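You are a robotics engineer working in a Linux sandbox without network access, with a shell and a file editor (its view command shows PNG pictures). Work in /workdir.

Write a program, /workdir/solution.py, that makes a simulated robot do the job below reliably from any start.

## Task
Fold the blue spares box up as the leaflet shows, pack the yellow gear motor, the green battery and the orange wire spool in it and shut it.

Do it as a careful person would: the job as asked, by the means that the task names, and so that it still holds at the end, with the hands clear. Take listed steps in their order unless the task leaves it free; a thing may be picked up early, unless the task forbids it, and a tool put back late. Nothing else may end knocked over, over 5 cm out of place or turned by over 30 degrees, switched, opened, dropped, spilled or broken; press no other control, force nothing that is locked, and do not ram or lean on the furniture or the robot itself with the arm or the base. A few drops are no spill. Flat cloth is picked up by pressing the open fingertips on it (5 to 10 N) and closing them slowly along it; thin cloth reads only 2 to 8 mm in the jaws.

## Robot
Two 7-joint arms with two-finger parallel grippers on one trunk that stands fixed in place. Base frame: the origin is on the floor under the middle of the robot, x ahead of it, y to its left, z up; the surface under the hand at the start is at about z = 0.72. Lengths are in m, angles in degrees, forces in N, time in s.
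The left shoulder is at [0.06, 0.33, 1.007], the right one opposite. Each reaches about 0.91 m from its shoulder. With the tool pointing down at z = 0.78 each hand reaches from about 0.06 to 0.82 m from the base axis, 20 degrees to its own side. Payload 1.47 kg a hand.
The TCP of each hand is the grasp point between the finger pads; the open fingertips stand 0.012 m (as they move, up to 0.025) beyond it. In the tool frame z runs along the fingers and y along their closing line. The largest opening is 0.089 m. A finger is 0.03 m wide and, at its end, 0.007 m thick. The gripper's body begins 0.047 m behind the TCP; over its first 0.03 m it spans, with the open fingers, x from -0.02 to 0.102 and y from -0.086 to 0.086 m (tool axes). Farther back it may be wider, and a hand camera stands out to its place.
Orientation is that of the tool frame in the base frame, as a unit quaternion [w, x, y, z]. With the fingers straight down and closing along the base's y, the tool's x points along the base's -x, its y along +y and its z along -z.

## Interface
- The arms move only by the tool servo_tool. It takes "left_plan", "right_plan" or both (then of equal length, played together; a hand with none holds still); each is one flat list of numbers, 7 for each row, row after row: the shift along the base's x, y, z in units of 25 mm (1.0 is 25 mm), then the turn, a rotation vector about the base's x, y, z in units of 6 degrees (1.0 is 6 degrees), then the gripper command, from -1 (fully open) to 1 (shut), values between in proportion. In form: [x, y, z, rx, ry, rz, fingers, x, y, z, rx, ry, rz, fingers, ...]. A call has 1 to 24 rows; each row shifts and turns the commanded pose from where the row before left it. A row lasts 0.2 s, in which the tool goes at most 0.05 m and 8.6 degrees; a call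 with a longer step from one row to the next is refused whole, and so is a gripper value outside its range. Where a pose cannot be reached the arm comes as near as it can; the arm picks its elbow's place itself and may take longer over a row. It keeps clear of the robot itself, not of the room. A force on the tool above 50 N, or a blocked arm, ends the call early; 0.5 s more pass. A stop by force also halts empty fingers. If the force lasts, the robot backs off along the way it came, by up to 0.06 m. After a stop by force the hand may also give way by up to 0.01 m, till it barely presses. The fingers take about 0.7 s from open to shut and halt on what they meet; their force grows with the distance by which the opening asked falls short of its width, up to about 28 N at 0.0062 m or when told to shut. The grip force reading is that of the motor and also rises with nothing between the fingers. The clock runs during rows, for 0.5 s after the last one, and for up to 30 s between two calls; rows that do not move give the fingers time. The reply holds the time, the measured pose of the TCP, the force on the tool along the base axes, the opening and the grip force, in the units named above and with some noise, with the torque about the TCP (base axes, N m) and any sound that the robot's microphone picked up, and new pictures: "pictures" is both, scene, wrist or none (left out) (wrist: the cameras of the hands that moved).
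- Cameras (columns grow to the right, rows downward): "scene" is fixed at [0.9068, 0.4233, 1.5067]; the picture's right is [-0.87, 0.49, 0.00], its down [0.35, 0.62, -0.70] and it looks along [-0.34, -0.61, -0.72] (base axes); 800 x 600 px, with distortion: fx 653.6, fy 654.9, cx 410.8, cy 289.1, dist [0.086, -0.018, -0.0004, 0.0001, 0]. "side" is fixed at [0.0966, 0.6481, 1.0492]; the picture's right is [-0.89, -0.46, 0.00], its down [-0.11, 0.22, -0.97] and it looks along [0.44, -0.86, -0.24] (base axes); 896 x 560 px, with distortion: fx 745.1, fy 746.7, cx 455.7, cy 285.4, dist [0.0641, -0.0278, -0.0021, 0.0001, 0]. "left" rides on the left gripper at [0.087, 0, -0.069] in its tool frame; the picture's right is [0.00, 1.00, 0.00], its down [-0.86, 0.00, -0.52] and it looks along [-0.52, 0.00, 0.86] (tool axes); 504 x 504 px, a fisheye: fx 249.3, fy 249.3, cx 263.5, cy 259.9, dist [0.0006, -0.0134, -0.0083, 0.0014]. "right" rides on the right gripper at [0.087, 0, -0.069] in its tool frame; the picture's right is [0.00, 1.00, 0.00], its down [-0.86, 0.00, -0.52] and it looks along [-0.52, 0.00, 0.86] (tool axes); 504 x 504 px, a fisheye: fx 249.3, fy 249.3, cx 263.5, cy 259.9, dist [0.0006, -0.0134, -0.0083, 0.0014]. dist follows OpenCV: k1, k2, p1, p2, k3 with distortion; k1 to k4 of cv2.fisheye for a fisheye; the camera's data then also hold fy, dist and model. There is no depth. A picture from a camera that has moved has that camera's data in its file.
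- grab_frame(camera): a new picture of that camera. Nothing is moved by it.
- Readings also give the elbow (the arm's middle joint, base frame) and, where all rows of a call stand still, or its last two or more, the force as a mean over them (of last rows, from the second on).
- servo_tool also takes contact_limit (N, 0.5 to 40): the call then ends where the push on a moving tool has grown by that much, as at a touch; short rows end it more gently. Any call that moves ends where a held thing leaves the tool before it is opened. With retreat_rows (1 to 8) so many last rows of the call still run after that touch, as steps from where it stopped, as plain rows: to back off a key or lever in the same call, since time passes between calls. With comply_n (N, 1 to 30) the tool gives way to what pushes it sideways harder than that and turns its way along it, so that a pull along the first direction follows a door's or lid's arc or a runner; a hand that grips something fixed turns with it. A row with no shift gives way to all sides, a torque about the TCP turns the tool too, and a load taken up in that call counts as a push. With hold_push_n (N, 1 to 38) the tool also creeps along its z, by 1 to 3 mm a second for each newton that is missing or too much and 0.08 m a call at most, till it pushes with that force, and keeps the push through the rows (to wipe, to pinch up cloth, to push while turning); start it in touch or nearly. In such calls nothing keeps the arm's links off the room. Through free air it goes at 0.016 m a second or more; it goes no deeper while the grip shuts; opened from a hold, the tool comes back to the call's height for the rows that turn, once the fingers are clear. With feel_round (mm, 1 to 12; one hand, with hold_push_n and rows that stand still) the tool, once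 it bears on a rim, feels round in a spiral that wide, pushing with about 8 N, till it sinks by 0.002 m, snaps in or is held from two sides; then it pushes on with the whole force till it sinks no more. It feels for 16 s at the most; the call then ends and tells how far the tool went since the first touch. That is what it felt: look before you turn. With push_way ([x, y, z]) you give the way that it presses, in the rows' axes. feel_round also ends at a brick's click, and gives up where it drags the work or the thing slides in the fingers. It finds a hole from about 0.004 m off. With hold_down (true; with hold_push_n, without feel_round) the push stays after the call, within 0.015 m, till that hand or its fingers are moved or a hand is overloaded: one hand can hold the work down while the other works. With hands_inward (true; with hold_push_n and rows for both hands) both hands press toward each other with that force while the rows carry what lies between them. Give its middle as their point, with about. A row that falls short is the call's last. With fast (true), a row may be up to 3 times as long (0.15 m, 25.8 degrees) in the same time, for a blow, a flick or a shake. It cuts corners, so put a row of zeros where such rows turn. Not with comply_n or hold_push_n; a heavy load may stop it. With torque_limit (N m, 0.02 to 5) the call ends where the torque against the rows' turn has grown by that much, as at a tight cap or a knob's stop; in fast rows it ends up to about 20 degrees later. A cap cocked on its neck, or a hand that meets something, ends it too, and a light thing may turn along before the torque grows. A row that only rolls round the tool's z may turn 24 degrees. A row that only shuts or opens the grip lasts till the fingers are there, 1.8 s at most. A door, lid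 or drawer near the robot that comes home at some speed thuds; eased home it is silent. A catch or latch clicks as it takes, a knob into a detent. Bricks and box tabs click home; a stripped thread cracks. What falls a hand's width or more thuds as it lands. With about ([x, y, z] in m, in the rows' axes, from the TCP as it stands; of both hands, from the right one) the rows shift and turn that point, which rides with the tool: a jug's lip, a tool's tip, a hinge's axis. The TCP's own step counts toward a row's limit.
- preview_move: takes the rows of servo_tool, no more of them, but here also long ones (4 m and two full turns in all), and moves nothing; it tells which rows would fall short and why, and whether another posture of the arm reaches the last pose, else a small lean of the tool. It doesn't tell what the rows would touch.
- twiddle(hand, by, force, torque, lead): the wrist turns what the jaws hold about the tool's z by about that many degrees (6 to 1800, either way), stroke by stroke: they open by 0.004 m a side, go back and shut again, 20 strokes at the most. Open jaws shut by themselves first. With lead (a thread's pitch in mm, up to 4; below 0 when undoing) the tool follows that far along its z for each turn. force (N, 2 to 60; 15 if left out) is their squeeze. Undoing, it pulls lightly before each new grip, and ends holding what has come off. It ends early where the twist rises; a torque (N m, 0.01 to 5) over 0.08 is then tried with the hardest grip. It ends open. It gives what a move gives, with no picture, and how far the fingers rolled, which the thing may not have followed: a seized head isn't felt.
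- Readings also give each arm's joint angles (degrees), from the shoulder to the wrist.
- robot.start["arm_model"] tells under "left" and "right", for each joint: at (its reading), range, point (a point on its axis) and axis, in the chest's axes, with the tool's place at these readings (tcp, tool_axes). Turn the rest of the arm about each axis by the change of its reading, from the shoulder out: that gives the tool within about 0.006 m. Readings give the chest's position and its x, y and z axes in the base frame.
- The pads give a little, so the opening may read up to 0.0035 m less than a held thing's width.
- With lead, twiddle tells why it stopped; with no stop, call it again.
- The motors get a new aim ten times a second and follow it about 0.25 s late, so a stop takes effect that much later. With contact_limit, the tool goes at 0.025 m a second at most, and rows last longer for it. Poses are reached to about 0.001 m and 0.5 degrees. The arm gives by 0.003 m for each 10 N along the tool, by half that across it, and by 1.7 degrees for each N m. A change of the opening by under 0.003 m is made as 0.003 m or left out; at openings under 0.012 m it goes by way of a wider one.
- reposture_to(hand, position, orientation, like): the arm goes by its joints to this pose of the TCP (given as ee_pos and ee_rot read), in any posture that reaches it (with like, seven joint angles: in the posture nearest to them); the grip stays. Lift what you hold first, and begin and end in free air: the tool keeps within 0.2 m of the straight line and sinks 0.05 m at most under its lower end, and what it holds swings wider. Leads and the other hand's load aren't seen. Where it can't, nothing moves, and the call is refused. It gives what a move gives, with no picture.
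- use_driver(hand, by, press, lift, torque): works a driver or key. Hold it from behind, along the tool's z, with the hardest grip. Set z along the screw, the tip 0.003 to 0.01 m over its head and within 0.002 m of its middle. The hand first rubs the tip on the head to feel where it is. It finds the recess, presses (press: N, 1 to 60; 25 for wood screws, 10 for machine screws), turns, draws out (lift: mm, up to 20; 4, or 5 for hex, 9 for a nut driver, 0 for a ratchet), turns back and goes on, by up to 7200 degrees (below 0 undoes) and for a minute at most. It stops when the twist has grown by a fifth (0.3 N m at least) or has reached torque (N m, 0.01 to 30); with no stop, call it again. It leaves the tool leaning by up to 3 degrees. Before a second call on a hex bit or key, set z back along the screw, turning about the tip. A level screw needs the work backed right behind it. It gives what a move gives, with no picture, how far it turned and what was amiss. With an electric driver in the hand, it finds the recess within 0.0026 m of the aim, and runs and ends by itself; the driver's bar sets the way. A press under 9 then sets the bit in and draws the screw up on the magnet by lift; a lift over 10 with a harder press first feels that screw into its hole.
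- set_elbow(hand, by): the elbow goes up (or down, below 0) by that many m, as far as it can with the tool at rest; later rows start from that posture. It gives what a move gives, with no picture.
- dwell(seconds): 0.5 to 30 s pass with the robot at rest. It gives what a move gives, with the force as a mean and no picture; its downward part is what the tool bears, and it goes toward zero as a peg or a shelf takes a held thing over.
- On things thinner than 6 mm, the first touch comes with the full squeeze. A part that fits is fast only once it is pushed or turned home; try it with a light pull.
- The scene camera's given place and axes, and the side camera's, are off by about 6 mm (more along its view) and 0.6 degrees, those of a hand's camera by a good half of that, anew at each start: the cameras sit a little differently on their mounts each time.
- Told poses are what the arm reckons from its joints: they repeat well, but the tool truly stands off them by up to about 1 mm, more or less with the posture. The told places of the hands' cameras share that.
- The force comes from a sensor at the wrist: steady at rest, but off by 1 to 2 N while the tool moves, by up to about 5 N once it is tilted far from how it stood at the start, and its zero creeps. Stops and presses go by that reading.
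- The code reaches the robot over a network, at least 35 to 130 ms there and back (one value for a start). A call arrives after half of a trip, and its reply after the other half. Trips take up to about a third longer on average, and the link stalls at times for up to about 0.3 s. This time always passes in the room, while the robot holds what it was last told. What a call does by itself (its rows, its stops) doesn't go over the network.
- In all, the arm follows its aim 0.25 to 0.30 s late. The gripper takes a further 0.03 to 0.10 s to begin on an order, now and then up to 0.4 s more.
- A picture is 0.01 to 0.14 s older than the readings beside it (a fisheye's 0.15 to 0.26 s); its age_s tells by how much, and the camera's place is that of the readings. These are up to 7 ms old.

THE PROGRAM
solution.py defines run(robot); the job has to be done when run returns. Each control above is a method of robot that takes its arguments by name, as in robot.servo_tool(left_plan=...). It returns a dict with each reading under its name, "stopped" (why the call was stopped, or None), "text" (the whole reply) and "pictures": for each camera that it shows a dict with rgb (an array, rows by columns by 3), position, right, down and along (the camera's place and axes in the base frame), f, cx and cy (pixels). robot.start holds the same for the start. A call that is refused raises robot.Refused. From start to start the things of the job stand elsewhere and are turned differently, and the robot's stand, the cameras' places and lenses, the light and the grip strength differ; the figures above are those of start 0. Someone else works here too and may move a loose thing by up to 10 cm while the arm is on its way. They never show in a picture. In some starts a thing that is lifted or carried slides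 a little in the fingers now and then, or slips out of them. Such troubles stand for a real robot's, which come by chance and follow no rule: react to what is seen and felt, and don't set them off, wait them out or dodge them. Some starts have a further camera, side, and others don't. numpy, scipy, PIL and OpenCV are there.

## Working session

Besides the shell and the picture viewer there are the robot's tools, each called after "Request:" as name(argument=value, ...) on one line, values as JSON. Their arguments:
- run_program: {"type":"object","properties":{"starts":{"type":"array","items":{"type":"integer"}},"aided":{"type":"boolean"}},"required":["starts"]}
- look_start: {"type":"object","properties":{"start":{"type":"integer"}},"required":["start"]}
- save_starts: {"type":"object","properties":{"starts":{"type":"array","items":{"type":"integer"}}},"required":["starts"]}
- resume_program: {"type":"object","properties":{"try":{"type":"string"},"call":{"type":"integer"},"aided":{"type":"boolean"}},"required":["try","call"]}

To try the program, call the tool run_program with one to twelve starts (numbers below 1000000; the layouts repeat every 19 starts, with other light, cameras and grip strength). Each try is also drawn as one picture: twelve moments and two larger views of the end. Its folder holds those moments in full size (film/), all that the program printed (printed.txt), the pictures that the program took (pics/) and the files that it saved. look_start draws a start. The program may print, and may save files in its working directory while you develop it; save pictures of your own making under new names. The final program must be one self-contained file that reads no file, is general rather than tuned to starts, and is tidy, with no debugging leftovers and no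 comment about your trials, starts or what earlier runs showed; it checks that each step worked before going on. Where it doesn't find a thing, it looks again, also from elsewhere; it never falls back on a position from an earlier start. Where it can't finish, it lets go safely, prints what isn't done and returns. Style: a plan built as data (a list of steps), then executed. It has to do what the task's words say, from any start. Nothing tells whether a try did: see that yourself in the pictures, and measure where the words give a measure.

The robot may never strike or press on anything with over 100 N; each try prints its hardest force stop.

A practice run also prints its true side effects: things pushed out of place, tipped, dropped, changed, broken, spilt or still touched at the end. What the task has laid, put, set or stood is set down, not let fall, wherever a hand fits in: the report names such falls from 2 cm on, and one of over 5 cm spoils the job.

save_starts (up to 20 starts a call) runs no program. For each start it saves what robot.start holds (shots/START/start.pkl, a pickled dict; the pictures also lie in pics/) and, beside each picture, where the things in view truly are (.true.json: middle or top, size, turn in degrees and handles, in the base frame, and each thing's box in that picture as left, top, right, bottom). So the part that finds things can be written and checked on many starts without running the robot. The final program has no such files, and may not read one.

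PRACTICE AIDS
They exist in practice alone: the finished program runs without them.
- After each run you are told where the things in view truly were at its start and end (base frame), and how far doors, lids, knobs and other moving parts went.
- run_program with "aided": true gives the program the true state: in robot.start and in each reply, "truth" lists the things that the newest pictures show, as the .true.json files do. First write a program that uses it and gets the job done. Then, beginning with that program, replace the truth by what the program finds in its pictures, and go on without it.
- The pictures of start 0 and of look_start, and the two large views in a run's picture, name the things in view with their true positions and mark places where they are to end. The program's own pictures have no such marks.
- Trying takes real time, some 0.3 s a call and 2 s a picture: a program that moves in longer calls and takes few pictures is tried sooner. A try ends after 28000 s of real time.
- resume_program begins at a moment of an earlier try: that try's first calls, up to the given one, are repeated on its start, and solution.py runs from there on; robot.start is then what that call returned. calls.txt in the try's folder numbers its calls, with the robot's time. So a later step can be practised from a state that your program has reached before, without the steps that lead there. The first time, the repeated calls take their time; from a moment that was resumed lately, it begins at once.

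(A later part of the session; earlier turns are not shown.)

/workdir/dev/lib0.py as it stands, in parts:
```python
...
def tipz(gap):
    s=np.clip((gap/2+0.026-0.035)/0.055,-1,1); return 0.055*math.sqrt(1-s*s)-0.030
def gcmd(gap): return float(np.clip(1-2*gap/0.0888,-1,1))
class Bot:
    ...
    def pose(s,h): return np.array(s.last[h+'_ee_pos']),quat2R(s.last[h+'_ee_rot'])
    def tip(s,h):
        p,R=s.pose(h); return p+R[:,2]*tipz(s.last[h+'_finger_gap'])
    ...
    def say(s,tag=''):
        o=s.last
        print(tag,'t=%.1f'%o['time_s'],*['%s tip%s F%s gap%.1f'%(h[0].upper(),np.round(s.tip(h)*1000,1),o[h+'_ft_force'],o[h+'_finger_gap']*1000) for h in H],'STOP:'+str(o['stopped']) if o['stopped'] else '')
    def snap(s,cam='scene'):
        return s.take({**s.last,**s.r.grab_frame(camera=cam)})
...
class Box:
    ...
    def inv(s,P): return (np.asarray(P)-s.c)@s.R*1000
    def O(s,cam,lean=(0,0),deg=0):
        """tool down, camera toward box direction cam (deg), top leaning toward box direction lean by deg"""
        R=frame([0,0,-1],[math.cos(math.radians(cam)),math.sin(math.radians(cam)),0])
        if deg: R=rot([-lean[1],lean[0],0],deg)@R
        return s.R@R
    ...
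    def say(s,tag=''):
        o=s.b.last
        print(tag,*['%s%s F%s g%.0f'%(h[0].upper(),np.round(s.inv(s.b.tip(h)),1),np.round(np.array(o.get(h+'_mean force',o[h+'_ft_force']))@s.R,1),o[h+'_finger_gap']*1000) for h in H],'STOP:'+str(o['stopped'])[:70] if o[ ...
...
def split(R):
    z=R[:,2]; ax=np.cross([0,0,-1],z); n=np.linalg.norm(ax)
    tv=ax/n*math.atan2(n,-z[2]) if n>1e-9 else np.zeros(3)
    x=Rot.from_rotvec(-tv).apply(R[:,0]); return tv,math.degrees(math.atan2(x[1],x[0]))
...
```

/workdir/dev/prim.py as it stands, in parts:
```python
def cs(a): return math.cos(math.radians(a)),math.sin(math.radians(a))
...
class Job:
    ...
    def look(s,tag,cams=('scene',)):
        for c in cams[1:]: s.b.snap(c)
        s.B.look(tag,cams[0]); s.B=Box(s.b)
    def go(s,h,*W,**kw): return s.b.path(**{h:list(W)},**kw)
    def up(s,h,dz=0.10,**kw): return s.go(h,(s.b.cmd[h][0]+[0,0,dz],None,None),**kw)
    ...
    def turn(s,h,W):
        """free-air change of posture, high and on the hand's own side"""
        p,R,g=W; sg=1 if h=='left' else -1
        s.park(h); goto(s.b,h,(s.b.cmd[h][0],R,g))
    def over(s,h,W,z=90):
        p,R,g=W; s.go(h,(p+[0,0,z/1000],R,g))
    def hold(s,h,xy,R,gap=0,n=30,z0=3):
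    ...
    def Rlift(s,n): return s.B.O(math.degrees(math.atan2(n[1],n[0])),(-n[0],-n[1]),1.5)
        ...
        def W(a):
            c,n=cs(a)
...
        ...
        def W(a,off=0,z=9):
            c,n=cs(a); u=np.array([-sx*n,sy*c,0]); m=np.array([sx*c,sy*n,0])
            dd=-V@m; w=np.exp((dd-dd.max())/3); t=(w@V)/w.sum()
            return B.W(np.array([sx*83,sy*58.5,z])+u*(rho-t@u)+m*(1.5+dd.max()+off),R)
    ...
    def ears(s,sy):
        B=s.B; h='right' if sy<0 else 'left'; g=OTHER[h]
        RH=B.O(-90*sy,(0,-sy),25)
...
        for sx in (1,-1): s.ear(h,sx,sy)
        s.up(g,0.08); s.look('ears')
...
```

```bash
cd /workdir && cat dev/prim.py dev/e5.py && tail -n 60 runs/014_start11/printed.txt | cut -c1-220
```

```text
def cs(a): return math.cos(math.radians(a)),math.sin(math.radians(a))
OTHER={'left':'right','right':'left'}
class Job:
    def __init__(s,robot):
        s.r=robot; s.b=Bot(robot)
        if 'blue spares box' not in s.b.truth: s.b.snap()
        s.B=Box(s.b)
    def look(s,tag,cams=('scene',)):
        for c in cams[1:]: s.b.snap(c)
        s.B.look(tag,cams[0]); s.B=Box(s.b)
    def go(s,h,*W,**kw): return s.b.path(**{h:list(W)},**kw)
    def up(s,h,dz=0.10,**kw): return s.go(h,(s.b.cmd[h][0]+[0,0,dz],None,None),**kw)
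    def park(s,h,dy=190):
        sg=1 if h=='left' else -1
        p,R=s.b.cmd[h]; z=s.B.c[2]+0.19
        if p[2]<z: s.go(h,(np.r_[p[:2],z],None,None))
        q=s.B.P(0,sg*dy,190); s.go(h,(q,None,None))
    def turn(s,h,W):
        """free-air change of posture, high and on the hand's own side"""
        p,R,g=W; sg=1 if h=='left' else -1
        s.park(h); goto(s.b,h,(s.b.cmd[h][0],R,g))
    def over(s,h,W,z=90):
        p,R,g=W; s.go(h,(p+[0,0,z/1000],R,g))
    def hold(s,h,xy,R,gap=0,n=30,z0=3):
        B=s.B; low=max((R@np.array([x,y*(gap/2+4),0]))[2]*-1 for x in(-15,15) for y in(-1,1))
        W=lambda z:B.W((*xy,z+low),R,gap)
        s.over(h,W(z0),75); s.go(h,W(z0+5),wait=2); f0=s.b.F(h)
        s.go(h,W(z0-5),step=0.002,contact_limit=3)
        for k in (0.4,0.75,1,1):
            f=s.b.F(h)-f0; p=s.b.cmd[h][0]+np.r_[f[:2],0]/1600*(k>0.4); keep=p[:2].copy()
            s.go(h,(p,None,None),wait=3,hold_push_n=n*k,hold_down=True,push_way=[0,0,-1])
            s.b.cmd[h]=(np.r_[keep,s.b.cmd[h][0][2]],R)
    def Rlift(s,n): return s.B.O(math.degrees(math.atan2(n[1],n[0])),(-n[0],-n[1]),1.5)
    def lift(s,h,hinge,n,r,top,d,use=1):
        """raise the flat panel's edge by friction and let go"""
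        B=s.B; hinge=np.array(hinge,float); n=np.array(n,float); R=s.Rlift(n)
        L=lambda u,z:B.W((*(hinge+n*u),z),R,0,(-15,0,0))
        def at():
            p,Rm=s.b.pose(h); q=B.inv(p+Rm@[-0.015,0,tipz(0)]); return (q[:2]-hinge)@n,q[2]
        s.over(h,L(r+8,0),75); s.go(h,L(r+8,6),wait=2); f0=s.b.F(h)
        def F():
            f=(np.array(s.b.last[h+'_mean force'])-f0)@B.R; return np.array([f[:2]@n,f[2]])
        s.go(h,L(r+8,-3),step=0.002,contact_limit=4); z=at()[1]; c=np.array([r+3,z]); log=['z%.1f'%z]
        for i in range(12):
            s.go(h,L(*c),step=0.003,wait=2); f=F(); log.append('%.1f,%.1f:%.1f,%.1f'%(*at(),*f))
            if f[0]>d-1.5: break
            c+=[-min(3.5,(d-f[0])/1.5),np.clip((f[1]-1.0)/3.5,-0.7,1)]
        u0,z=at(); log.append('|'); a=0
        for i in range(20):
            ax=np.array(cs(a)); c=c+np.array([-ax[1],ax[0]])*3.0-ax*np.clip((d-f@ax)/2.0,-1,2)
            s.go(h,L(*c),step=0.002,wait=2); f=F(); u,w=at(); a=math.degrees(math.atan2(w-z,u-u0+r)); log.append('%.1f,%.1f:%.1f,%.1f'%(u,w,*f))
            if np.hypot(*f)<2: print(*log); raise RuntimeError('slipped')
            if a>top: break
        print(*log); s.r.dwell(seconds=2)
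        s.go(h,L(r+10,z+r*cs(top)[1]),step=0.01); s.go(h,L(r+10,4),step=0.01)
        s.go(h,L(r-25,4),step=0.002,contact_limit=2.5); e=at()[0]; print('regrip',round(e-r*cs(top*0.42)[0],1))
        e-=r*cs(top*0.42)[0]+0.5
        return lambda u,z:L(u+e*use,z)
    def wall(s,L,h,r,a0,a1,rho=30):
        def W(a):
            c,n=cs(a)
            return L(r*c+1.5*n-3*c,max(4,1.5+r*n-(r-rho))) if a<=90 else L(rho*c+1.5*n,1.5+rho*n-1.5*c)
        k=max(2,int(abs(a1-a0)/6)+1)
        s.go(h,*[W(a) for a in np.linspace(a0,a1,k)],wait=1)
    def side(s,sx,top=143):
        B=s.B
        RH=B.O(90-sx*-45,(-sx,1),30)
        s.turn('left',(None,RH,1.0)); s.turn('right',(None,s.Rlift((sx,0)),1.0))
        s.hold('left',(-sx*28,12),RH); B.say('hold')
        L=s.lift('right',(sx*81.5,0),(sx,0),39.7,36,13)
        pass
        s.wall(L,'right',39.7,12,top); s.r.dwell(seconds=6); B.say('over'); s.look('over')
        s.wall(L,'right',39.7,top,75); s.up('right',0.08); s.up('left',0.08); s.look('side')
    def ear(s,h,sx,sy,top=138,rho=30):
        B=s.B; R=B.O(90*sy); Rb=B.R.T@R
        V=np.array([(x,y,0) for x in(-15,15) for y in(-7,7)]+[(x,y,0) for x in(-8,8) for y in(-12,12)],float)@Rb.T
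        def W(a,off=0,z=9):
            c,n=cs(a); u=np.array([-sx*n,sy*c,0]); m=np.array([sx*c,sy*n,0])
            dd=-V@m; w=np.exp((dd-dd.max())/3); t=(w@V)/w.sum()
            return B.W(np.array([sx*83,sy*58.5,z])+u*(rho-t@u)+m*(1.5+dd.max()+off),R)
        s.over(h,W(-12,12),70); s.go(h,W(-12,12))
        s.go(h,*[W(a) for a in np.linspace(-12,top,20)],wait=1); s.r.dwell(seconds=5)
        s.go(h,*[W(a) for a in np.linspace(top,70,9)],W(70,4,80))
    def ears(s,sy):
        B=s.B; h='right' if sy<0 else 'left'; g=OTHER[h]
        RH=B.O(-90*sy,(0,-sy),25)
        s.turn(g,(None,RH,1.0)); s.turn(h,(None,B.O(90*sy),1.0))
        s.hold(g,(0,-sy*32),RH); B.say('hold')
        for sx in (1,-1): s.ear(h,sx,sy)
        s.up(g,0.08); s.look('ears')
    def front(s):
        B=s.B; RH=B.O(90,(0,1),30)
        s.turn('left',(None,RH,1.0)); s.turn('right',(None,s.Rlift((0,-1)),1.0))
        s.hold('left',(0,35),RH); B.say('hold')
        L=s.lift('right',(0,-61.5),(0,-1),85.7,22,9,0); s.look('set')
        s.wall(L,'right',85.7,8,88,rho=66); s.r.dwell(seconds=4); B.say('up'); s.look('up')
        s.wall(L,'right',85.7,88,45,rho=66); s.go('right',L(85,70)); s.look('rel')
    def roll(s):
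        B=s.B; R=B.O(0); G=36; h='right'
        W=lambda u,z,g=G:B.W((0,-61.5-u-g/2,z),R,g)
        s.turn(h,(None,R,gcmd(G/1000)))
        s.over(h,W(82,70),50); s.go(h,W(82,70)); s.go(h,W(50,74),W(8.5,77),step=0.008)
        for a in (20,40,60,75,90):
            c,n=cs(a); s.go(h,W(8.5*c-29*n,45+32*c),step=0.004,wait=2); B.say(f'r{a}')
            if a in(40,90): s.look('')
        for z in (38,30,22,18):
            s.go(h,W(-29,z),step=0.003,wait=2); B.say(f'z{z}')
        s.look('down',('scene','side'))
        for g in (30,24,18,14,10,6):
            s.go(h,W(2-g,17,g),step=0.003,wait=3); B.say(f'g{g}')
            if g in(18,6): s.look('')
        s.go(h,W(-17,17,25),wait=3); s.up(h,0.1); s.up('left',0.1); s.look('done',('scene','side','right'))
def run(robot):
    J=Job(robot)
    J.side(1); J.side(-1); J.ears(-1); J.ears(1); J.front(); J.roll()
hold L[-28.3  12.4   9.9] F[ 1.2 -0.1 28.2] g0 R[  -0.1 -189.9  177.9] F[-0.  -0.1 -0.2] g89 
z-0.3 43.0,-0.0:-0.0,0.1 41.0,0.5:2.5,0.1 41.1,1.4:8.0,-0.2 40.4,1.9:10.9,-0.4 40.3,1.6:10.9,0.1 40.1,1.5:13.0,-0.1 | 39.2,3.7:12.7,-0.8 38.5,6.8:12.2,-0.8 38.0,9.6:12.6,-1.2 37.0,12.3:12.4,-0.9 36.1,15.0:12.3,-0.0 34.0,
regrip -1.0
over L[-30.9  11.9   9.9] F[-2.4  0.3 29.7] g0 R[73.5  0.8 23.9] F[ 2.7 -1.2  4.3] g0 
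over ANG {'right back ear': -2.5, 'right side': 135.6, 'right front ear': -2.6} [-2. -1.  1.] -16.0 0
side ANG {'right back ear': -1.3, 'right side': 79.5, 'right front ear': -1.3} [-1.  1.  2.] -16.0 0
hold L[29.6 12.   9.5] F[ 0.6 -0.3 29.1] g0 R[  -1.4 -190.6  166. ] F[ 0.  -0.2 -0. ] g0 
z-0.1 42.1,-0.1:0.3,0.5 39.4,-0.2:1.4,1.5 39.3,-0.3:6.6,1.4 39.2,-0.3:11.2,3.0 39.1,-0.3:13.1,4.3 | 38.4,1.1:11.6,-0.4 37.6,4.0:11.5,-0.6 37.0,6.4:11.0,-1.3 36.1,8.6:12.6,-1.2 34.7,12.1:12.7,-0.9 33.5,14.3:14.1,0.3 32.1,
regrip -4.2
over L[33.3 12.3  9.3] F[ 4.3 -0.9 28.8] g0 R[-70.3   0.4  22.9] F[-3.9 -2.   5.9] g0 
over ANG {'left back ear': -6.3, 'left side': 137.4, 'right back ear': -1.3, 'right side': 79.5, 'left front ear': -6.3, 'right front ear': -1.3} [ 5. -1.  1.] -16.0 0
side ANG {'left back ear': -1.3, 'left side': 80.5, 'right back ear': -1.3, 'right side': 79.4, 'left front ear': -1.3, 'right front ear': -1.3} [-8.  2.  2.] -16.0 0
hold L[ 0.8 31.8  8.5] F[ 0.9 -0.6 28.4] g0 R[   0.2 -190.3  165.9] F[-0.1 -0.2 -0. ] g0 
ears ANG {'left back ear': -1.2, 'left side': 79.1, 'right back ear': -1.2, 'right side': 76.8, 'left front ear': 80.2, 'right front ear': 78.3} [0. 0. 1.] -16.0 0
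hold L[ -0.  189.8 166.1] F[-0.1 -0.  -0. ] g0 R[ -0.1 -31.2   8.5] F[-0.2  0.5 28.9] g0 
ears ANG {'left back ear': 81.0, 'left side': 79.2, 'right back ear': 79.5, 'right side': 78.1, 'left front ear': 80.1, 'right front ear': 78.3} [ 0. -1.  1.] -16.0 0
hold L[ 1.1 34.7  9.9] F[ 0.1 -1.3 28.8] g0 R[  -0.3 -190.4  165.8] F[-0.1 -0.1 -0.3] g0 
z-0.2 88.9,-0.1:0.2,0.5 86.8,-0.4:2.3,0.9 86.6,-0.4:9.7,5.1 | 86.4,1.0:7.1,0.1 85.7,3.9:8.5,0.0 85.6,7.4:8.4,0.2 84.9,10.1:8.4,0.3 84.2,13.1:8.2,0.5 83.6,15.7:8.5,0.7 82.8,18.9:8.2,0.8 81.7,22.1:9.0,1.1 80.9,24.6:8.5,1.3
regrip -23.7
set ANG {'left back ear': 80.9, 'left side': 79.2, 'right back ear': 79.5, 'right side': 78.0, 'left front ear': 80.0, 'right front ear': 78.2} [1. 2. 1.] -16.0 0
up L[ 1.2 36.8  9.6] F[-0.6  1.2 29.3] g0 R[ -0.2 -80.8  67.4] F[-0.  -0.2 -0.5] g0 
up ANG {'left back ear': 80.9, 'left side': 79.2, 'right back ear': 79.5, 'right side': 78.0, 'left front ear': 80.0, 'right front ear': 78.2} [0. 0. 1.] -16.0 0
rel ANG {'left back ear': 80.9, 'left side': 79.2, 'right back ear': 79.5, 'right side': 78.0, 'left front ear': 80.0, 'right front ear': 78.2} [0. 0. 1.] -16.0 0
r20 L[-0.2 34.1  9.6] F[-0.5  0.9 29.4] g0 R[  0.8 -77.9  74.7] F[ 0.3 -0.1 -0.4] g36 
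r40 L[-0.2 34.1  9.6] F[-0.4  0.9 29.3] g0 R[  0.2 -67.3  68.8] F[ 0.2 -0.1 -0.4] g36 
 ANG {'left back ear': 80.9, 'left side': 79.1, 'right back ear': 79.4, 'right side': 78.0, 'left front ear': 80.0, 'right front ear': 78.2} [0. 0. 1.] -16.0 0
r60 L[-0.2 34.1  9.6] F[-0.4  0.9 29.3] g0 R[  0.5 -59.   60.9] F[ 0.1 -0.2 -0.4] g36 
r75 L[-0.2 34.1  9.6] F[-0.4  0.8 29.3] g0 R[  0.3 -53.5  52.7] F[ 0.2 -0.1 -0.3] g36 
r90 L[-0.2 34.1  9.6] F[-0.4  0.8 29.3] g0 R[  0.4 -50.6  44.4] F[ 0.3  0.  -0.4] g36 
 ANG {'left back ear': 80.9, 'left side': 79.1, 'right back ear': 79.4, 'right side': 78.0, 'left front ear': 80.0, 'right front ear': 78.2} [0. 0. 1.] -16.0 0
z38 L[-0.1 34.   9.6] F[-0.4  0.9 29.3] g0 R[  0.5 -50.6  37.5] F[ 0.  -0.1 -0.4] g36 
z30 L[-0.1 34.   9.6] F[-0.4  0.8 29.3] g0 R[  0.5 -50.5  29.6] F[-0.  -0.2 -0.2] g36 
z22 L[-0.1 34.   9.6] F[-0.4  0.8 29.3] g0 R[  0.9 -50.7  21.6] F[ 0.1 -0.2 -0.2] g36 
z18 L[-0.1 34.   9.6] F[-0.3  0.8 29.3] g0 R[  0.6 -50.7  17.8] F[ 0.1  0.1 -0.3] g36 
down ANG {'left back ear': 80.9, 'left side': 79.1, 'right back ear': 79.4, 'right side': 78.0, 'left front ear': 80.0, 'right front ear': 78.2} [0. 0. 1.] -16.0 0
g30 L[-0.1 34.   9.6] F[-0.3  0.8 29.3] g0 R[  1.  -48.5  16.6] F[ 0.2 -0.1 -0.5] g30 
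g24 L[-0.1 34.   9.6] F[-0.3  0.8 29.2] g0 R[  0.6 -51.1  16.9] F[ 0.   0.  -0.4] g24 
g18 L[-0.1 34.   9.6] F[-0.3  0.8 29.3] g0 R[  0.6 -54.6  16.3] F[ 0.  -0.1 -0.5] g18 
 ANG {'left back ear': 80.9, 'left side': 79.1, 'right back ear': 79.4, 'right side': 78.0, 'left front ear': 80.0, 'right front ear': 78.2} [0. 0. 1.] -16.0 0
g14 L[-0.1 34.   9.6] F[-0.2  0.7 29.3] g0 R[  0.7 -56.4  16.3] F[ 0.1 -0.1 -0.4] g14 
g10 L[-0.1 34.   9.6] F[-0.2  0.7 29.2] g0 R[  0.6 -58.6  16. ] F[ 0.1 -0.1 -0.3] g10 
g6 L[-0.1 34.   9.6] F[-0.2  0.7 29.2] g0 R[  0.8 -59.9  16.5] F[-0.1 -0.  -0.4] g7 
 ANG {'left back ear': 80.9, 'left side': 79.1, 'right back ear': 79.4, 'right side': 78.0, 'left front ear': 80.0, 'right front ear': 78.2} [0. 0. 1.] -16.0 0
done ANG {'left back ear': 80.9, 'left side': 79.1, 'right back ear': 79.4, 'right side': 78.0, 'left front ear': 80.0, 'right front ear': 78.2} [-1. -0.  1.] -16.0 0
```

```bash
cd /workdir && grep -n "^z-0.2 88.9" runs/014_start11/printed.txt; grep -n "ANG" runs/014_start11/printed.txt | head -12 | cut -c1-50; sed -n 1,400p runs/014_start11/calls.txt | cut -c1-110 | awk 'NR>105 && NR<190'; ls runs/014_start11 runs/014_start11/film
```

```text
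18:z-0.2 88.9,-0.1:0.2,0.5 86.8,-0.4:2.3,0.9 86.6,-0.4:9.7,5.1 | 86.4,1.0:7.1,0.1 85.7,3.9:8.5,0.0 85.6,7.4:8.4,0.2 84.9,10.1:8.4,0.3 84.2,13.1:8.2,0.5 83.6,15.7:8.5,0.7 82.8,18.9:8.2,0.8 81.7,22.1:9.0,1.1 80.9,24.6:8.5,1.3 79.4,27.7:7.9,1.3 78.1,30.3:8.9,2.1 77.1,32.8:8.4,1.7
5:over ANG {'right back ear': -2.5, 'right side': 
6:side ANG {'right back ear': -1.3, 'right side': 
11:over ANG {'left back ear': -6.3, 'left side': 1
12:side ANG {'left back ear': -1.3, 'left side': 8
14:ears ANG {'left back ear': -1.2, 'left side': 7
16:ears ANG {'left back ear': 81.0, 'left side': 7
20:set ANG {'left back ear': 80.9, 'left side': 79
22:up ANG {'left back ear': 80.9, 'left side': 79.
23:rel ANG {'left back ear': 80.9, 'left side': 79
26: ANG {'left back ear': 80.9, 'left side': 79.1,
30: ANG {'left back ear': 80.9, 'left side': 79.1,
35:down ANG {'left back ear': 80.9, 'left side': 7
106 215.2 s servo_tool
107 216.6 s servo_tool
108 218.2 s reposture_to
109 219.4 s servo_tool
110 221.0 s servo_tool
111 222.4 s reposture_to
112 225.0 s servo_tool
113 227.5 s servo_tool
114 229.1 s servo_tool
115 230.6 s servo_tool
116 232.0 s servo_tool
117 233.4 s servo_tool
118 234.9 s servo_tool
119 236.9 s servo_tool
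120 238.3 s servo_tool
121 243.2 s servo_tool
122 248.8 s dwell
123 251.9 s servo_tool
124 254.6 s servo_tool
125 255.8 s servo_tool
126 261.4 s servo_tool
127 267.0 s dwell
128 270.0 s servo_tool
129 271.3 s servo_tool
130 271.4 s grab_frame
131 272.6 s servo_tool
132 274.1 s servo_tool
133 275.6 s reposture_to
134 276.8 s servo_tool
135 278.4 s servo_tool
136 280.0 s reposture_to
137 282.0 s servo_tool
138 283.6 s servo_tool
139 285.3 s servo_tool
140 286.7 s servo_tool
141 288.1 s servo_tool
142 289.6 s servo_tool
143 291.0 s servo_tool
144 292.5 s servo_tool
145 294.1 s servo_tool
146 295.9 s servo_tool
147 297.4 s servo_tool
148 298.9 s servo_tool
149 300.3 s servo_tool
150 301.8 s servo_tool
151 303.2 s servo_tool
152 304.7 s servo_tool
153 306.1 s servo_tool
154 307.5 s servo_tool
155 309.0 s servo_tool
156 310.4 s servo_tool
157 311.8 s servo_tool
158 313.3 s servo_tool
159 314.7 s servo_tool
160 316.1 s servo_tool
161 317.6 s servo_tool
162 320.2 s dwell
163 321.4 s servo_tool
164 322.8 s servo_tool
165 327.0 s servo_tool
166 327.1 s grab_frame
167 330.8 s servo_tool
168 335.4 s dwell
169 335.5 s grab_frame
170 338.0 s servo_tool
171 339.0 s servo_tool
172 339.1 s grab_frame
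173 341.4 s servo_tool
174 342.2 s servo_tool
175 344.8 s reposture_to
176 346.0 s servo_tool
177 347.2 s servo_tool
178 350.0 s servo_tool
179 351.7 s servo_tool
180 353.4 s servo_tool
181 353.5 s grab_frame
182 355.4 s servo_tool
183 357.1 s servo_tool
184 358.7 s servo_tool
185 358.8 s grab_frame
186 360.5 s servo_tool
187 362.1 s servo_tool
188 363.8 s servo_tool
189 365.4 s servo_tool
runs/014_start11:
calls.txt
film
film.png
pics
printed.txt
solution.py

runs/014_start11/film:
00_0s.png
01_25s.png
02_58s.png
03_75s.png
04_96s.png
05_136s.png
06_162s.png
07_227s.png
08_287s.png
09_336s.png
10_375s.png
11_380s.png
```

```bash
cd /workdir
cat > dev/e6.py <<'E'
def lift2(s,h,hinge,n,r,top,d0,d1,looks=()):
    B=s.B; hinge=np.array(hinge,float); n=np.array(n,float); R=s.Rlift(n)
    L=lambda u,z:B.W((*(hinge+n*u),z),R,0,(-15,0,0))
    def at():
        p,Rm=s.b.pose(h); q=B.inv(p+Rm@[-0.015,0,tipz(0)]); return (q[:2]-hinge)@n,q[2]
    s.over(h,L(r+8,0),75); s.go(h,L(r+8,6),wait=2); f0=s.b.F(h)
    def F():
        f=(np.array(s.b.last[h+'_mean force'])-f0)@B.R; return np.array([f[:2]@n,f[2]])
    s.go(h,L(r+8,-3),step=0.002,contact_limit=4); z=at()[1]; c=np.array([r+3,z]); log=['z%.1f'%z]; d=d0
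    for i in range(12):
        s.go(h,L(*c),step=0.003,wait=2); f=F(); log.append('%.1f,%.1f:%.1f,%.1f'%(*at(),*f))
        if f[0]>d-1.5: break
        c+=[-min(3.5,(d-f[0])/1.5),np.clip((f[1]-1.0)/3.5,-0.7,1)]
    u0,z=at(); log.append('|'); a=0; looks=list(looks)
    for i in range(40):
        d=d0 if i<2 else d1
        ax=np.array(cs(a)); c=c+np.array([-ax[1],ax[0]])*(3.0 if i<2 else 6.0)-ax*np.clip((d-f@ax)/2.0,-1.5,2)
        s.go(h,L(*c),step=0.003,wait=2); f=F(); u,w=at(); a=math.degrees(math.atan2(w-z,u-u0+r)); log.append('%.0f,%.0f:%.1f,%.1f'%(u,w,*f))
        if np.hypot(*f)<1: print(*log); raise RuntimeError('slipped')
        if looks and a>looks[0]: s.look('a%.0f'%a); looks.pop(0)
        if a>top: break
    print(*log)
    return L,c,at,F
def brief(s,tag,keys=('front wall','wall top','inner wall'),cam='scene'):
    s.b.snap(cam); print(tag,[s.b.truth[k]['now'] for k in keys if k in s.b.truth],np.round(s.B.inv(s.b.truth['blue spares box']['centre'])))
Job.look=lambda s,tag,cams=('scene',):[brief(s,tag,cam=c) for c in cams]
def run(robot):
    s=Job(robot); B=s.B; RH=B.O(90,(0,1),30)
    s.turn('left',(None,RH,1.0)); s.turn('right',(None,s.Rlift((0,-1)),1.0))
    s.hold('left',(0,35),RH); B.say('hold')
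    L,c,at,F=lift2(s,'right',(0,-61.5),(0,-1),85.7,58,9,4.5,(25,40,55))
    for u,z in ((36,66),(28,58),(20,50),(12,42),(6,35),(2,32),(0,32)):
        s.go('right',L(u,z),step=0.004,wait=2); print(np.round(at(),1),np.round(F(),1))
        if u in(20,0): s.look('')
    s.r.dwell(seconds=4)
    s.go('right',L(35,25),L(80,25),L(85,90)); s.look('rel',('scene','side'))
E
cat dev/lib0.py dev/prim.py dev/e6.py > solution.py
```

```text
(no output)
```

Request:
resume_program(try="runs/014_start11", call=130, aided=true)

```text
start 11: the program ran to its end; ended at 344 s after 51 calls; force stops 0; side effects: spares is still touched; picture: runs/015_start11/film.png
truly, at the start (base frame, m): blue spares box middle [0.48, -0.029, 0.721], turned -16.0 degrees; yellow gear motor middle [0.617, -0.308, 0.735], turned 180.0 degrees; blue spares box inside top [0.481, -0.027, 0.723], turned -16.0 degrees; green battery middle [0.531, -0.306, 0.733], turned 90.0 degrees; orange wire spool middle [0.444, -0.305, 0.738], turned 90.0 degrees; blue spares box back wall middle [0.503, 0.051, 0.721], turned to -0.0 degrees (shut 90.0, open 0.0); blue spares box left back ear middle [0.404, 0.077, 0.721], turned to 0.0 degrees (shut 90.0, open 0.0); blue spares box left side middle [0.382, -0.001, 0.721], turned to 0.0 degrees (shut 90.0, open 0.0); blue spares box lid middle [0.523, 0.125, 0.721], turned to -0.0 degrees (shut 90.0, open 0.0); blue spares box front wall middle [0.458, -0.108, 0.721], turned to -0.0 degrees (shut 90.0, open 0.0); blue spares box left lid wing middle [0.435, 0.152, 0.721], turned to 0.0 degrees (shut 90.0, open 0.0); blue spares box right back ear middle [0.6, 0.022, 0.721], turned to 0.0 degrees (shut 90.0, open 0.0); blue spares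 box right side middle [0.579, -0.056, 0.721], turned to 0.0 degrees (shut 90.0, open 0.0); blue spares box left front ear middle [0.359, -0.082, 0.721], turned to -0.0 degrees (shut 90.0, open 0.0); blue spares box wall top middle [0.452, -0.131, 0.721], turned to -0.0 degrees (shut 90.0, open 0.0); blue spares box right lid wing middle [0.613, 0.102, 0.721], turned to 0.0 degrees (shut 90.0, open 0.0)
truly, at the end (base frame, m): blue spares box middle [0.477, -0.026, 0.721], turned -16.0 degrees; yellow gear motor middle [0.617, -0.308, 0.735], turned 180.0 degrees; blue spares box inside top [0.478, -0.025, 0.723], turned -16.0 degrees; green battery middle [0.531, -0.306, 0.733], turned 90.0 degrees; orange wire spool middle [0.444, -0.305, 0.738], turned 90.0 degrees; blue spares box back wall middle [0.5, 0.053, 0.721], turned to 0.3 degrees (shut 90.0, open 0.0); blue spares box left back ear middle [0.433, 0.051, 0.746], turned to 80.9 degrees (shut 90.0, open 0.0); blue spares box right back ear middle [0.556, 0.016, 0.747], turned to 79.5 degrees (shut 90.0, open 0.0); blue spares box inner wall middle [0.45, -0.12, 0.779], turned to 2.1 degrees (shut 90.0, open 0.0); blue spares box left side middle [0.394, -0.002, 0.742], turned to 77.1 degrees (shut 90.0, open 0.0); blue spares box right side middle [0.56, -0.05, 0.741], turned to 75.3 degrees (shut 90.0, open 0.0); blue spares box wall top middle [0.453, -0.112, 0.757], turned to 14.6 degrees (shut 90.0, open 0.0); blue spares box lid middle [0.521, 0.127, 0.722], turned to -0.2 degrees (shut 90.0, open 0.0); blue spares box front wall middle [0.456, -0.098, 0.738], turned to 51.3 degrees (shut 90.0, open 0.0); blue spares box left front ear middle [0.401, -0.069, 0.747], turned to 80.2 degrees (shut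 90.0, open 0.0); blue spares box right front ear middle [0.519, -0.105, 0.748], turned to 78.4 degrees (shut 90.0, open 0.0)
truly, parts that move: blue spares box back wall turns from 90 (shut) to 0 (open) degrees: -0 at the start, -0 to 0.3 on the way, 0.3 at the end; blue spares box left back ear turns from 90 (shut) to 0 (open) degrees: 0 at the start, -6.3 to 138.2 on the way, 80.9 at the end; blue spares box left side turns from 90 (shut) to 0 (open) degrees: 0 at the start, 0 to 137.4 on the way, 77.1 at the end; blue spares box lid turns from 90 (shut) to 0 (open) degrees: -0 at the start, -0.2 to -0 on the way, -0.2 at the end; blue spares box front wall turns from 90 (shut) to 0 (open) degrees: -0 at the start, -0 to 91.1 on the way, 51.3 at the end; blue spares box left lid wing turns from 90 (shut) to 0 (open) degrees: 0 at the start, 0 to 0 on the way, 0 at the end; blue spares box right back ear turns from 90 (shut) to 0 (open) degrees: 0 at the start, -2.5 to 137.3 on the way, 79.5 at the end; blue spares box right side turns from 90 (shut) to 0 (open) degrees: 0 at the start, 0 to 135.6 on the way, 75.3 at the end
hold L[ 1.3 34.9  9.7] F[ 0.1 -1.2 29.3] g0 R[  -0.4 -191.   166.5] F[ 0.  -0.  -0.5] g0 
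a28 [17.9, 10.0, 8.6] [2. 1. 1.]
a41 [29.7, 11.0, 9.6] [2. 1. 1.]
a57 [46.7, 11.0, 9.6] [2. 1. 1.]
z-0.3 88.6,-0.1:0.3,1.2 87.1,-0.4:3.6,1.1 86.8,-0.5:10.6,4.2 | 87,1:8.1,0.0 86,4:7.9,-0.1 86,11:4.6,-0.1 85,17:4.2,-0.2 83,22:5.2,0.1 82,28:3.0,-0.6 79,33:4.3,-0.4 77,39:4.6,-0.1 73,45:4.1,0.2 70,49:5.1,1.4 66,55:4.2,0.8 62,59:4.5,1.8 58,64:5.3,2.7 52,68:3.1,1.0 47,71:3.5,2.0 41,75:2.8,1.5
[35.6 66.6] [2.9 3.2]
[27.3 57.8] [1.9 0.7]
[20.  50.3] [3.4 2.1]
 [62.2, 24.3, 5.1] [2. 2. 1.]
[11.7 41.6] [3.8 3.7]
[ 5.  35.5] [3.3 1.8]
[ 1.1 32.4] [3.2 1.5]
[-0.1 32.4] [3.7 0.9]
 [91.1, 14.5, 2.0] [2. 2. 1.]
rel [51.3, 14.6, 2.1] [2. 2. 1.]
rel [51.3, 14.6, 2.1] [2. 2. 1.]
```

View /workdir/runs/015_start11/film.png

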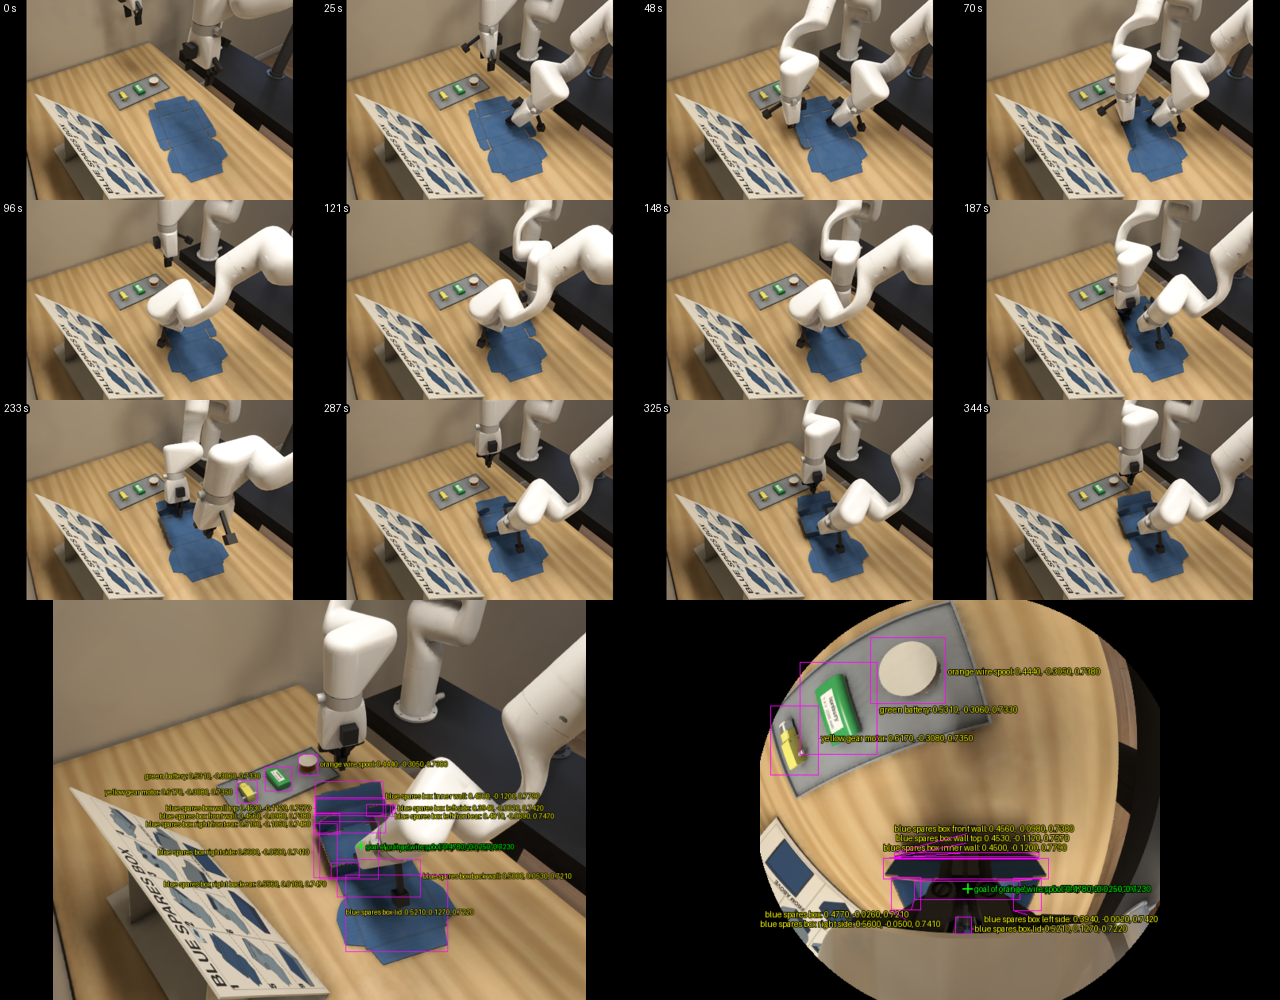

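```bash
cd /workdir && tail -3 runs/015_start11/calls.txt && python3 - <<'E'
s=open('/workdir/dev/e6.py').read()
i=s.index('def run(robot)')
open('/workdir/dev/prim2.py','w').write(s[:i])
E
cat > dev/e7.py <<'E'
Job.look=lambda s,tag,cams=('scene',):[brief(s,tag,('front wall','wall top','inner wall','left side','right side','left front ear','right front ear'),cam=c) for c in cams]
def sayr(s,tag,h='right'):
    o=s.b.last; print(tag,np.round(s.B.inv(s.b.tip(h)),1),np.round(np.array(o.get(h+'_mean force',o[h+'_ft_force']))@s.B.R,1),'g%.1f'%(o[h+'_finger_gap']*1000),o[h+'_grasp_force'],'STOP:'+str(o['stopped'])[:70] if o['stopped'] else '',*[l for l in o['text'].split('\n') if 'sound' in l or 'heard' in l or 'short' in l or 'click' in l])
def run(robot):
    s=Job(robot); B=s.B; R=B.O(0); G=36; h='right'
    W=lambda u,z,g=G:B.W((0,-61.5-u-g/2,z),R,g)
    s.turn(h,(None,R,gcmd(G/1000)))
    s.over(h,W(70,66),50); s.go(h,W(70,66)); s.go(h,W(45,68),W(8.5,77),step=0.008)
    for a in (20,40,60,75,90):
        c,n=cs(a); s.go(h,W(8.5*c-29*n,45+32*c),step=0.004,wait=2); sayr(s,f'r{a}')
        if a in(40,90): s.look('')
    for z in (38,30,22,18):
        s.go(h,W(-29,z),step=0.003,wait=2); sayr(s,f'z{z}')
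        if z in (38,18): s.look('')
    for g in (30,24,18,14,10,6):
        s.go(h,W(2-g,17,g),step=0.003,wait=3); sayr(s,f'g{g}')
        if g in(18,6): s.look('')
    s.go(h,W(-17,17,25),wait=3); s.up(h,0.1); s.up('left',0.1); s.look('done',('scene','side','right'))
E
cat dev/lib0.py dev/prim.py dev/prim2.py dev/e7.py > solution.py
```

```text
179 344.0 s servo_tool
180 344.1 s grab_frame
181 344.2 s grab_frame
```

Request:
resume_program(try="runs/015_start11", call=180, aided=true)

```text
start 11: the program ran to its end; ended at 385 s after 33 calls; force stops 0; side effects: none; picture: runs/016_start11/film.png
truly, at the start (base frame, m): blue spares box middle [0.48, -0.029, 0.721], turned -16.0 degrees; yellow gear motor middle [0.617, -0.308, 0.735], turned 180.0 degrees; blue spares box inside top [0.481, -0.027, 0.723], turned -16.0 degrees; green battery middle [0.531, -0.306, 0.733], turned 90.0 degrees; orange wire spool middle [0.444, -0.305, 0.738], turned 90.0 degrees; blue spares box back wall middle [0.503, 0.051, 0.721], turned to -0.0 degrees (shut 90.0, open 0.0); blue spares box left back ear middle [0.404, 0.077, 0.721], turned to 0.0 degrees (shut 90.0, open 0.0); blue spares box left side middle [0.382, -0.001, 0.721], turned to 0.0 degrees (shut 90.0, open 0.0); blue spares box lid middle [0.523, 0.125, 0.721], turned to -0.0 degrees (shut 90.0, open 0.0); blue spares box front wall middle [0.458, -0.108, 0.721], turned to -0.0 degrees (shut 90.0, open 0.0); blue spares box left lid wing middle [0.435, 0.152, 0.721], turned to 0.0 degrees (shut 90.0, open 0.0); blue spares box right back ear middle [0.6, 0.022, 0.721], turned to 0.0 degrees (shut 90.0, open 0.0); blue spares box right side middle [0.579, -0.056, 0.721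], turned to 0.0 degrees (shut 90.0, open 0.0); blue spares box left front ear middle [0.359, -0.082, 0.721], turned to -0.0 degrees (shut 90.0, open 0.0); blue spares box wall top middle [0.452, -0.131, 0.721], turned to -0.0 degrees (shut 90.0, open 0.0); blue spares box right lid wing middle [0.613, 0.102, 0.721], turned to 0.0 degrees (shut 90.0, open 0.0)
truly, at the end (base frame, m): blue spares box middle [0.476, -0.026, 0.721], turned -16.0 degrees; yellow gear motor middle [0.617, -0.308, 0.735], turned 180.0 degrees; blue spares box inside top [0.477, -0.024, 0.723], turned -16.0 degrees; green battery middle [0.531, -0.306, 0.733], turned 90.0 degrees; orange wire spool middle [0.444, -0.305, 0.738], turned 90.0 degrees; blue spares box inner wall middle [0.453, -0.108, 0.782], turned to 3.6 degrees (shut 90.0, open 0.0); blue spares box wall top middle [0.453, -0.108, 0.758], turned to 34.5 degrees (shut 90.0, open 0.0); blue spares box left back ear middle [0.434, 0.051, 0.745], turned to 80.9 degrees (shut 90.0, open 0.0); blue spares box front wall middle [0.456, -0.097, 0.738], turned to 53.6 degrees (shut 90.0, open 0.0); blue spares box right back ear middle [0.554, 0.017, 0.746], turned to 79.4 degrees (shut 90.0, open 0.0); blue spares box right front ear middle [0.517, -0.103, 0.746], turned to 79.8 degrees (shut 90.0, open 0.0); blue spares box left front ear middle [0.402, -0.069, 0.746], turned to 80.5 degrees (shut 90.0, open 0.0); blue spares box back wall middle [0.499, 0.053, 0.722], turned to 0.2 degrees (shut 90.0, open 0.0); blue spares box left side middle [0.395, -0.002, 0.742], turned to 80.8 degrees (shut 90.0, open 0.0); blue spares box right side middle [0.558, -0.049, 0.742], turned to 79.8 degrees (shut 90.0, open 0.0); blue spares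 box lid middle [0.521, 0.127, 0.722], turned to -0.2 degrees (shut 90.0, open 0.0)
truly, parts that move: blue spares box back wall turns from 90 (shut) to 0 (open) degrees: -0 at the start, -0 to 0.4 on the way, 0.2 at the end; blue spares box left back ear turns from 90 (shut) to 0 (open) degrees: 0 at the start, 0 to 81 on the way, 80.9 at the end; blue spares box left side turns from 90 (shut) to 0 (open) degrees: 0 at the start, 0 to 81.5 on the way, 80.8 at the end; blue spares box lid turns from 90 (shut) to 0 (open) degrees: -0 at the start, -0.3 to -0 on the way, -0.2 at the end; blue spares box front wall turns from 90 (shut) to 0 (open) degrees: -0 at the start, -0 to 94.1 on the way, 53.6 at the end; blue spares box left lid wing turns from 90 (shut) to 0 (open) degrees: 0 at the start, 0 to 0 on the way, 0 at the end; blue spares box right back ear turns from 90 (shut) to 0 (open) degrees: 0 at the start, 0 to 79.5 on the way, 79.4 at the end; blue spares box right side turns from 90 (shut) to 0 (open) degrees: 0 at the start, 0 to 81.3 on the way, 79.8 at the end
r20 [  0.5 -77.7  74.7] [ 0.5 -1.4 -0.2] g35.6 0.1 
r40 [  0.6 -67.3  69.3] [ 1.  -1.5  1.3] g35.6 0.1 
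 [92.5, 27.9, 7.8, 76.2, 74.5, 99.4, 98.3] [0. 0. 1.]
r60 [  0.5 -57.2  62.5] [-0.3 -1.   4.2] g36.3 0.0 
r75 [  0.9 -51.9  55.7] [-0.   0.   5.4] g36.7 0.6 
r90 [  1.3 -47.3  49.2] [-0.2  0.9  6.6] g37.6 1.3 
 [94.0, 49.0, 14.3, 76.8, 76.7, 108.7, 109.0] [0. 0. 1.]
z38 [  1.2 -46.2  42.3] [-0.4  1.7  7.4] g38.5 2.2 
 [93.6, 55.5, 14.3, 78.6, 78.5, 110.7, 110.9] [0. 0. 1.]
z30 [  1.5 -46.5  34.5] [0.1 1.1 8.1] g38.5 3.2 
z22 [  1.9 -48.7  26.1] [ 0.2 -1.3  7.7] g39.6 2.7 
z18 [  1.4 -49.8  21.5] [ 0.5 -2.7  6.9] g40.0 2.5 
 [91.8, 56.8, 8.5, 81.4, 81.2, 100.8, 100.9] [0. 0. 1.]
g30 [  1.7 -51.5  20.5] [-0.5 -9.3 10.6] g35.2 5.9 
g24 [  1.5 -52.6  20.3] [-0.7 -6.2  9.5] g33.2 16.3 
g18 [  1.3 -53.4  20.1] [ 1.1 -2.4  7.2] g33.2 16.3 
 [91.1, 58.2, 10.5, 81.2, 81.1, 100.3, 101.7] [0. 0. 1.]
g14 [  1.7 -54.2  20.1] [0.8 0.5 5.6] g33.2 16.6 
g10 [  1.2 -54.9  21.2] [1.3 0.7 5.2] g33.2 16.1 STOP:stopped in row 3 (right hand): the held thing left the tool; the comma
g6 [  1.3 -58.6  20.4] [0.2 0.7 7.7] g33.2 16.7 
 [82.7, 63.9, 12.1, 81.2, 81.3, 88.8, 88.9] [0. 0. 1.]
done [53.6, 34.5, 3.6, 80.8, 79.8, 80.5, 79.8] [-1. -0.  1.]
done [53.6, 34.5, 3.6, 80.8, 79.8, 80.5, 79.8] [-1. -0.  1.]
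done [53.6, 34.5, 3.6, 80.8, 79.8, 80.5, 79.8] [-1. -0.  1.]
```

```bash
cd /workdir && python3 - <<'E'
s=open('/workdir/dev/e7.py').read()
i=s.index('def run(robot)')
open('/workdir/dev/prim2.py','a').write(s[:i])
E
cat > dev/e7.py <<'E'
def run(robot):
    s=Job(robot); B=s.B; R=B.O(0); G=28; h='right'
    W=lambda u,z,g=G:B.W((0,-61.5-u-g/2,z),R,g)
    s.turn(h,(None,R,gcmd(G/1000)))
    s.over(h,W(70,62),50); s.go(h,W(70,62)); s.go(h,W(40,64),W(8.5,69),step=0.008)
    for a in (20,40,60,75,90):
        c,n=cs(a); s.go(h,W(8.5*c-21*n,45+24*c),step=0.004,wait=2); sayr(s,f'r{a}')
        if a in(40,90): s.look('')
    for z in (40,35,30,24,18,12):
        s.go(h,W(-21,z),step=0.003,wait=2); sayr(s,f'z{z}')
        if z in (35,24,12): s.look('')
    for g in (24,20,16,12,9,6):
        s.go(h,W(3-g,12,g),step=0.003,wait=3); sayr(s,f'g{g}')
        if g in(16,6): s.look('')
    s.go(h,W(-17,14,25),wait=3); s.up(h,0.1); s.up('left',0.1); s.look('done',('scene','side','right'))
E
cat dev/lib0.py dev/prim.py dev/prim2.py dev/e7.py > solution.py
```

```text
(no output)
```

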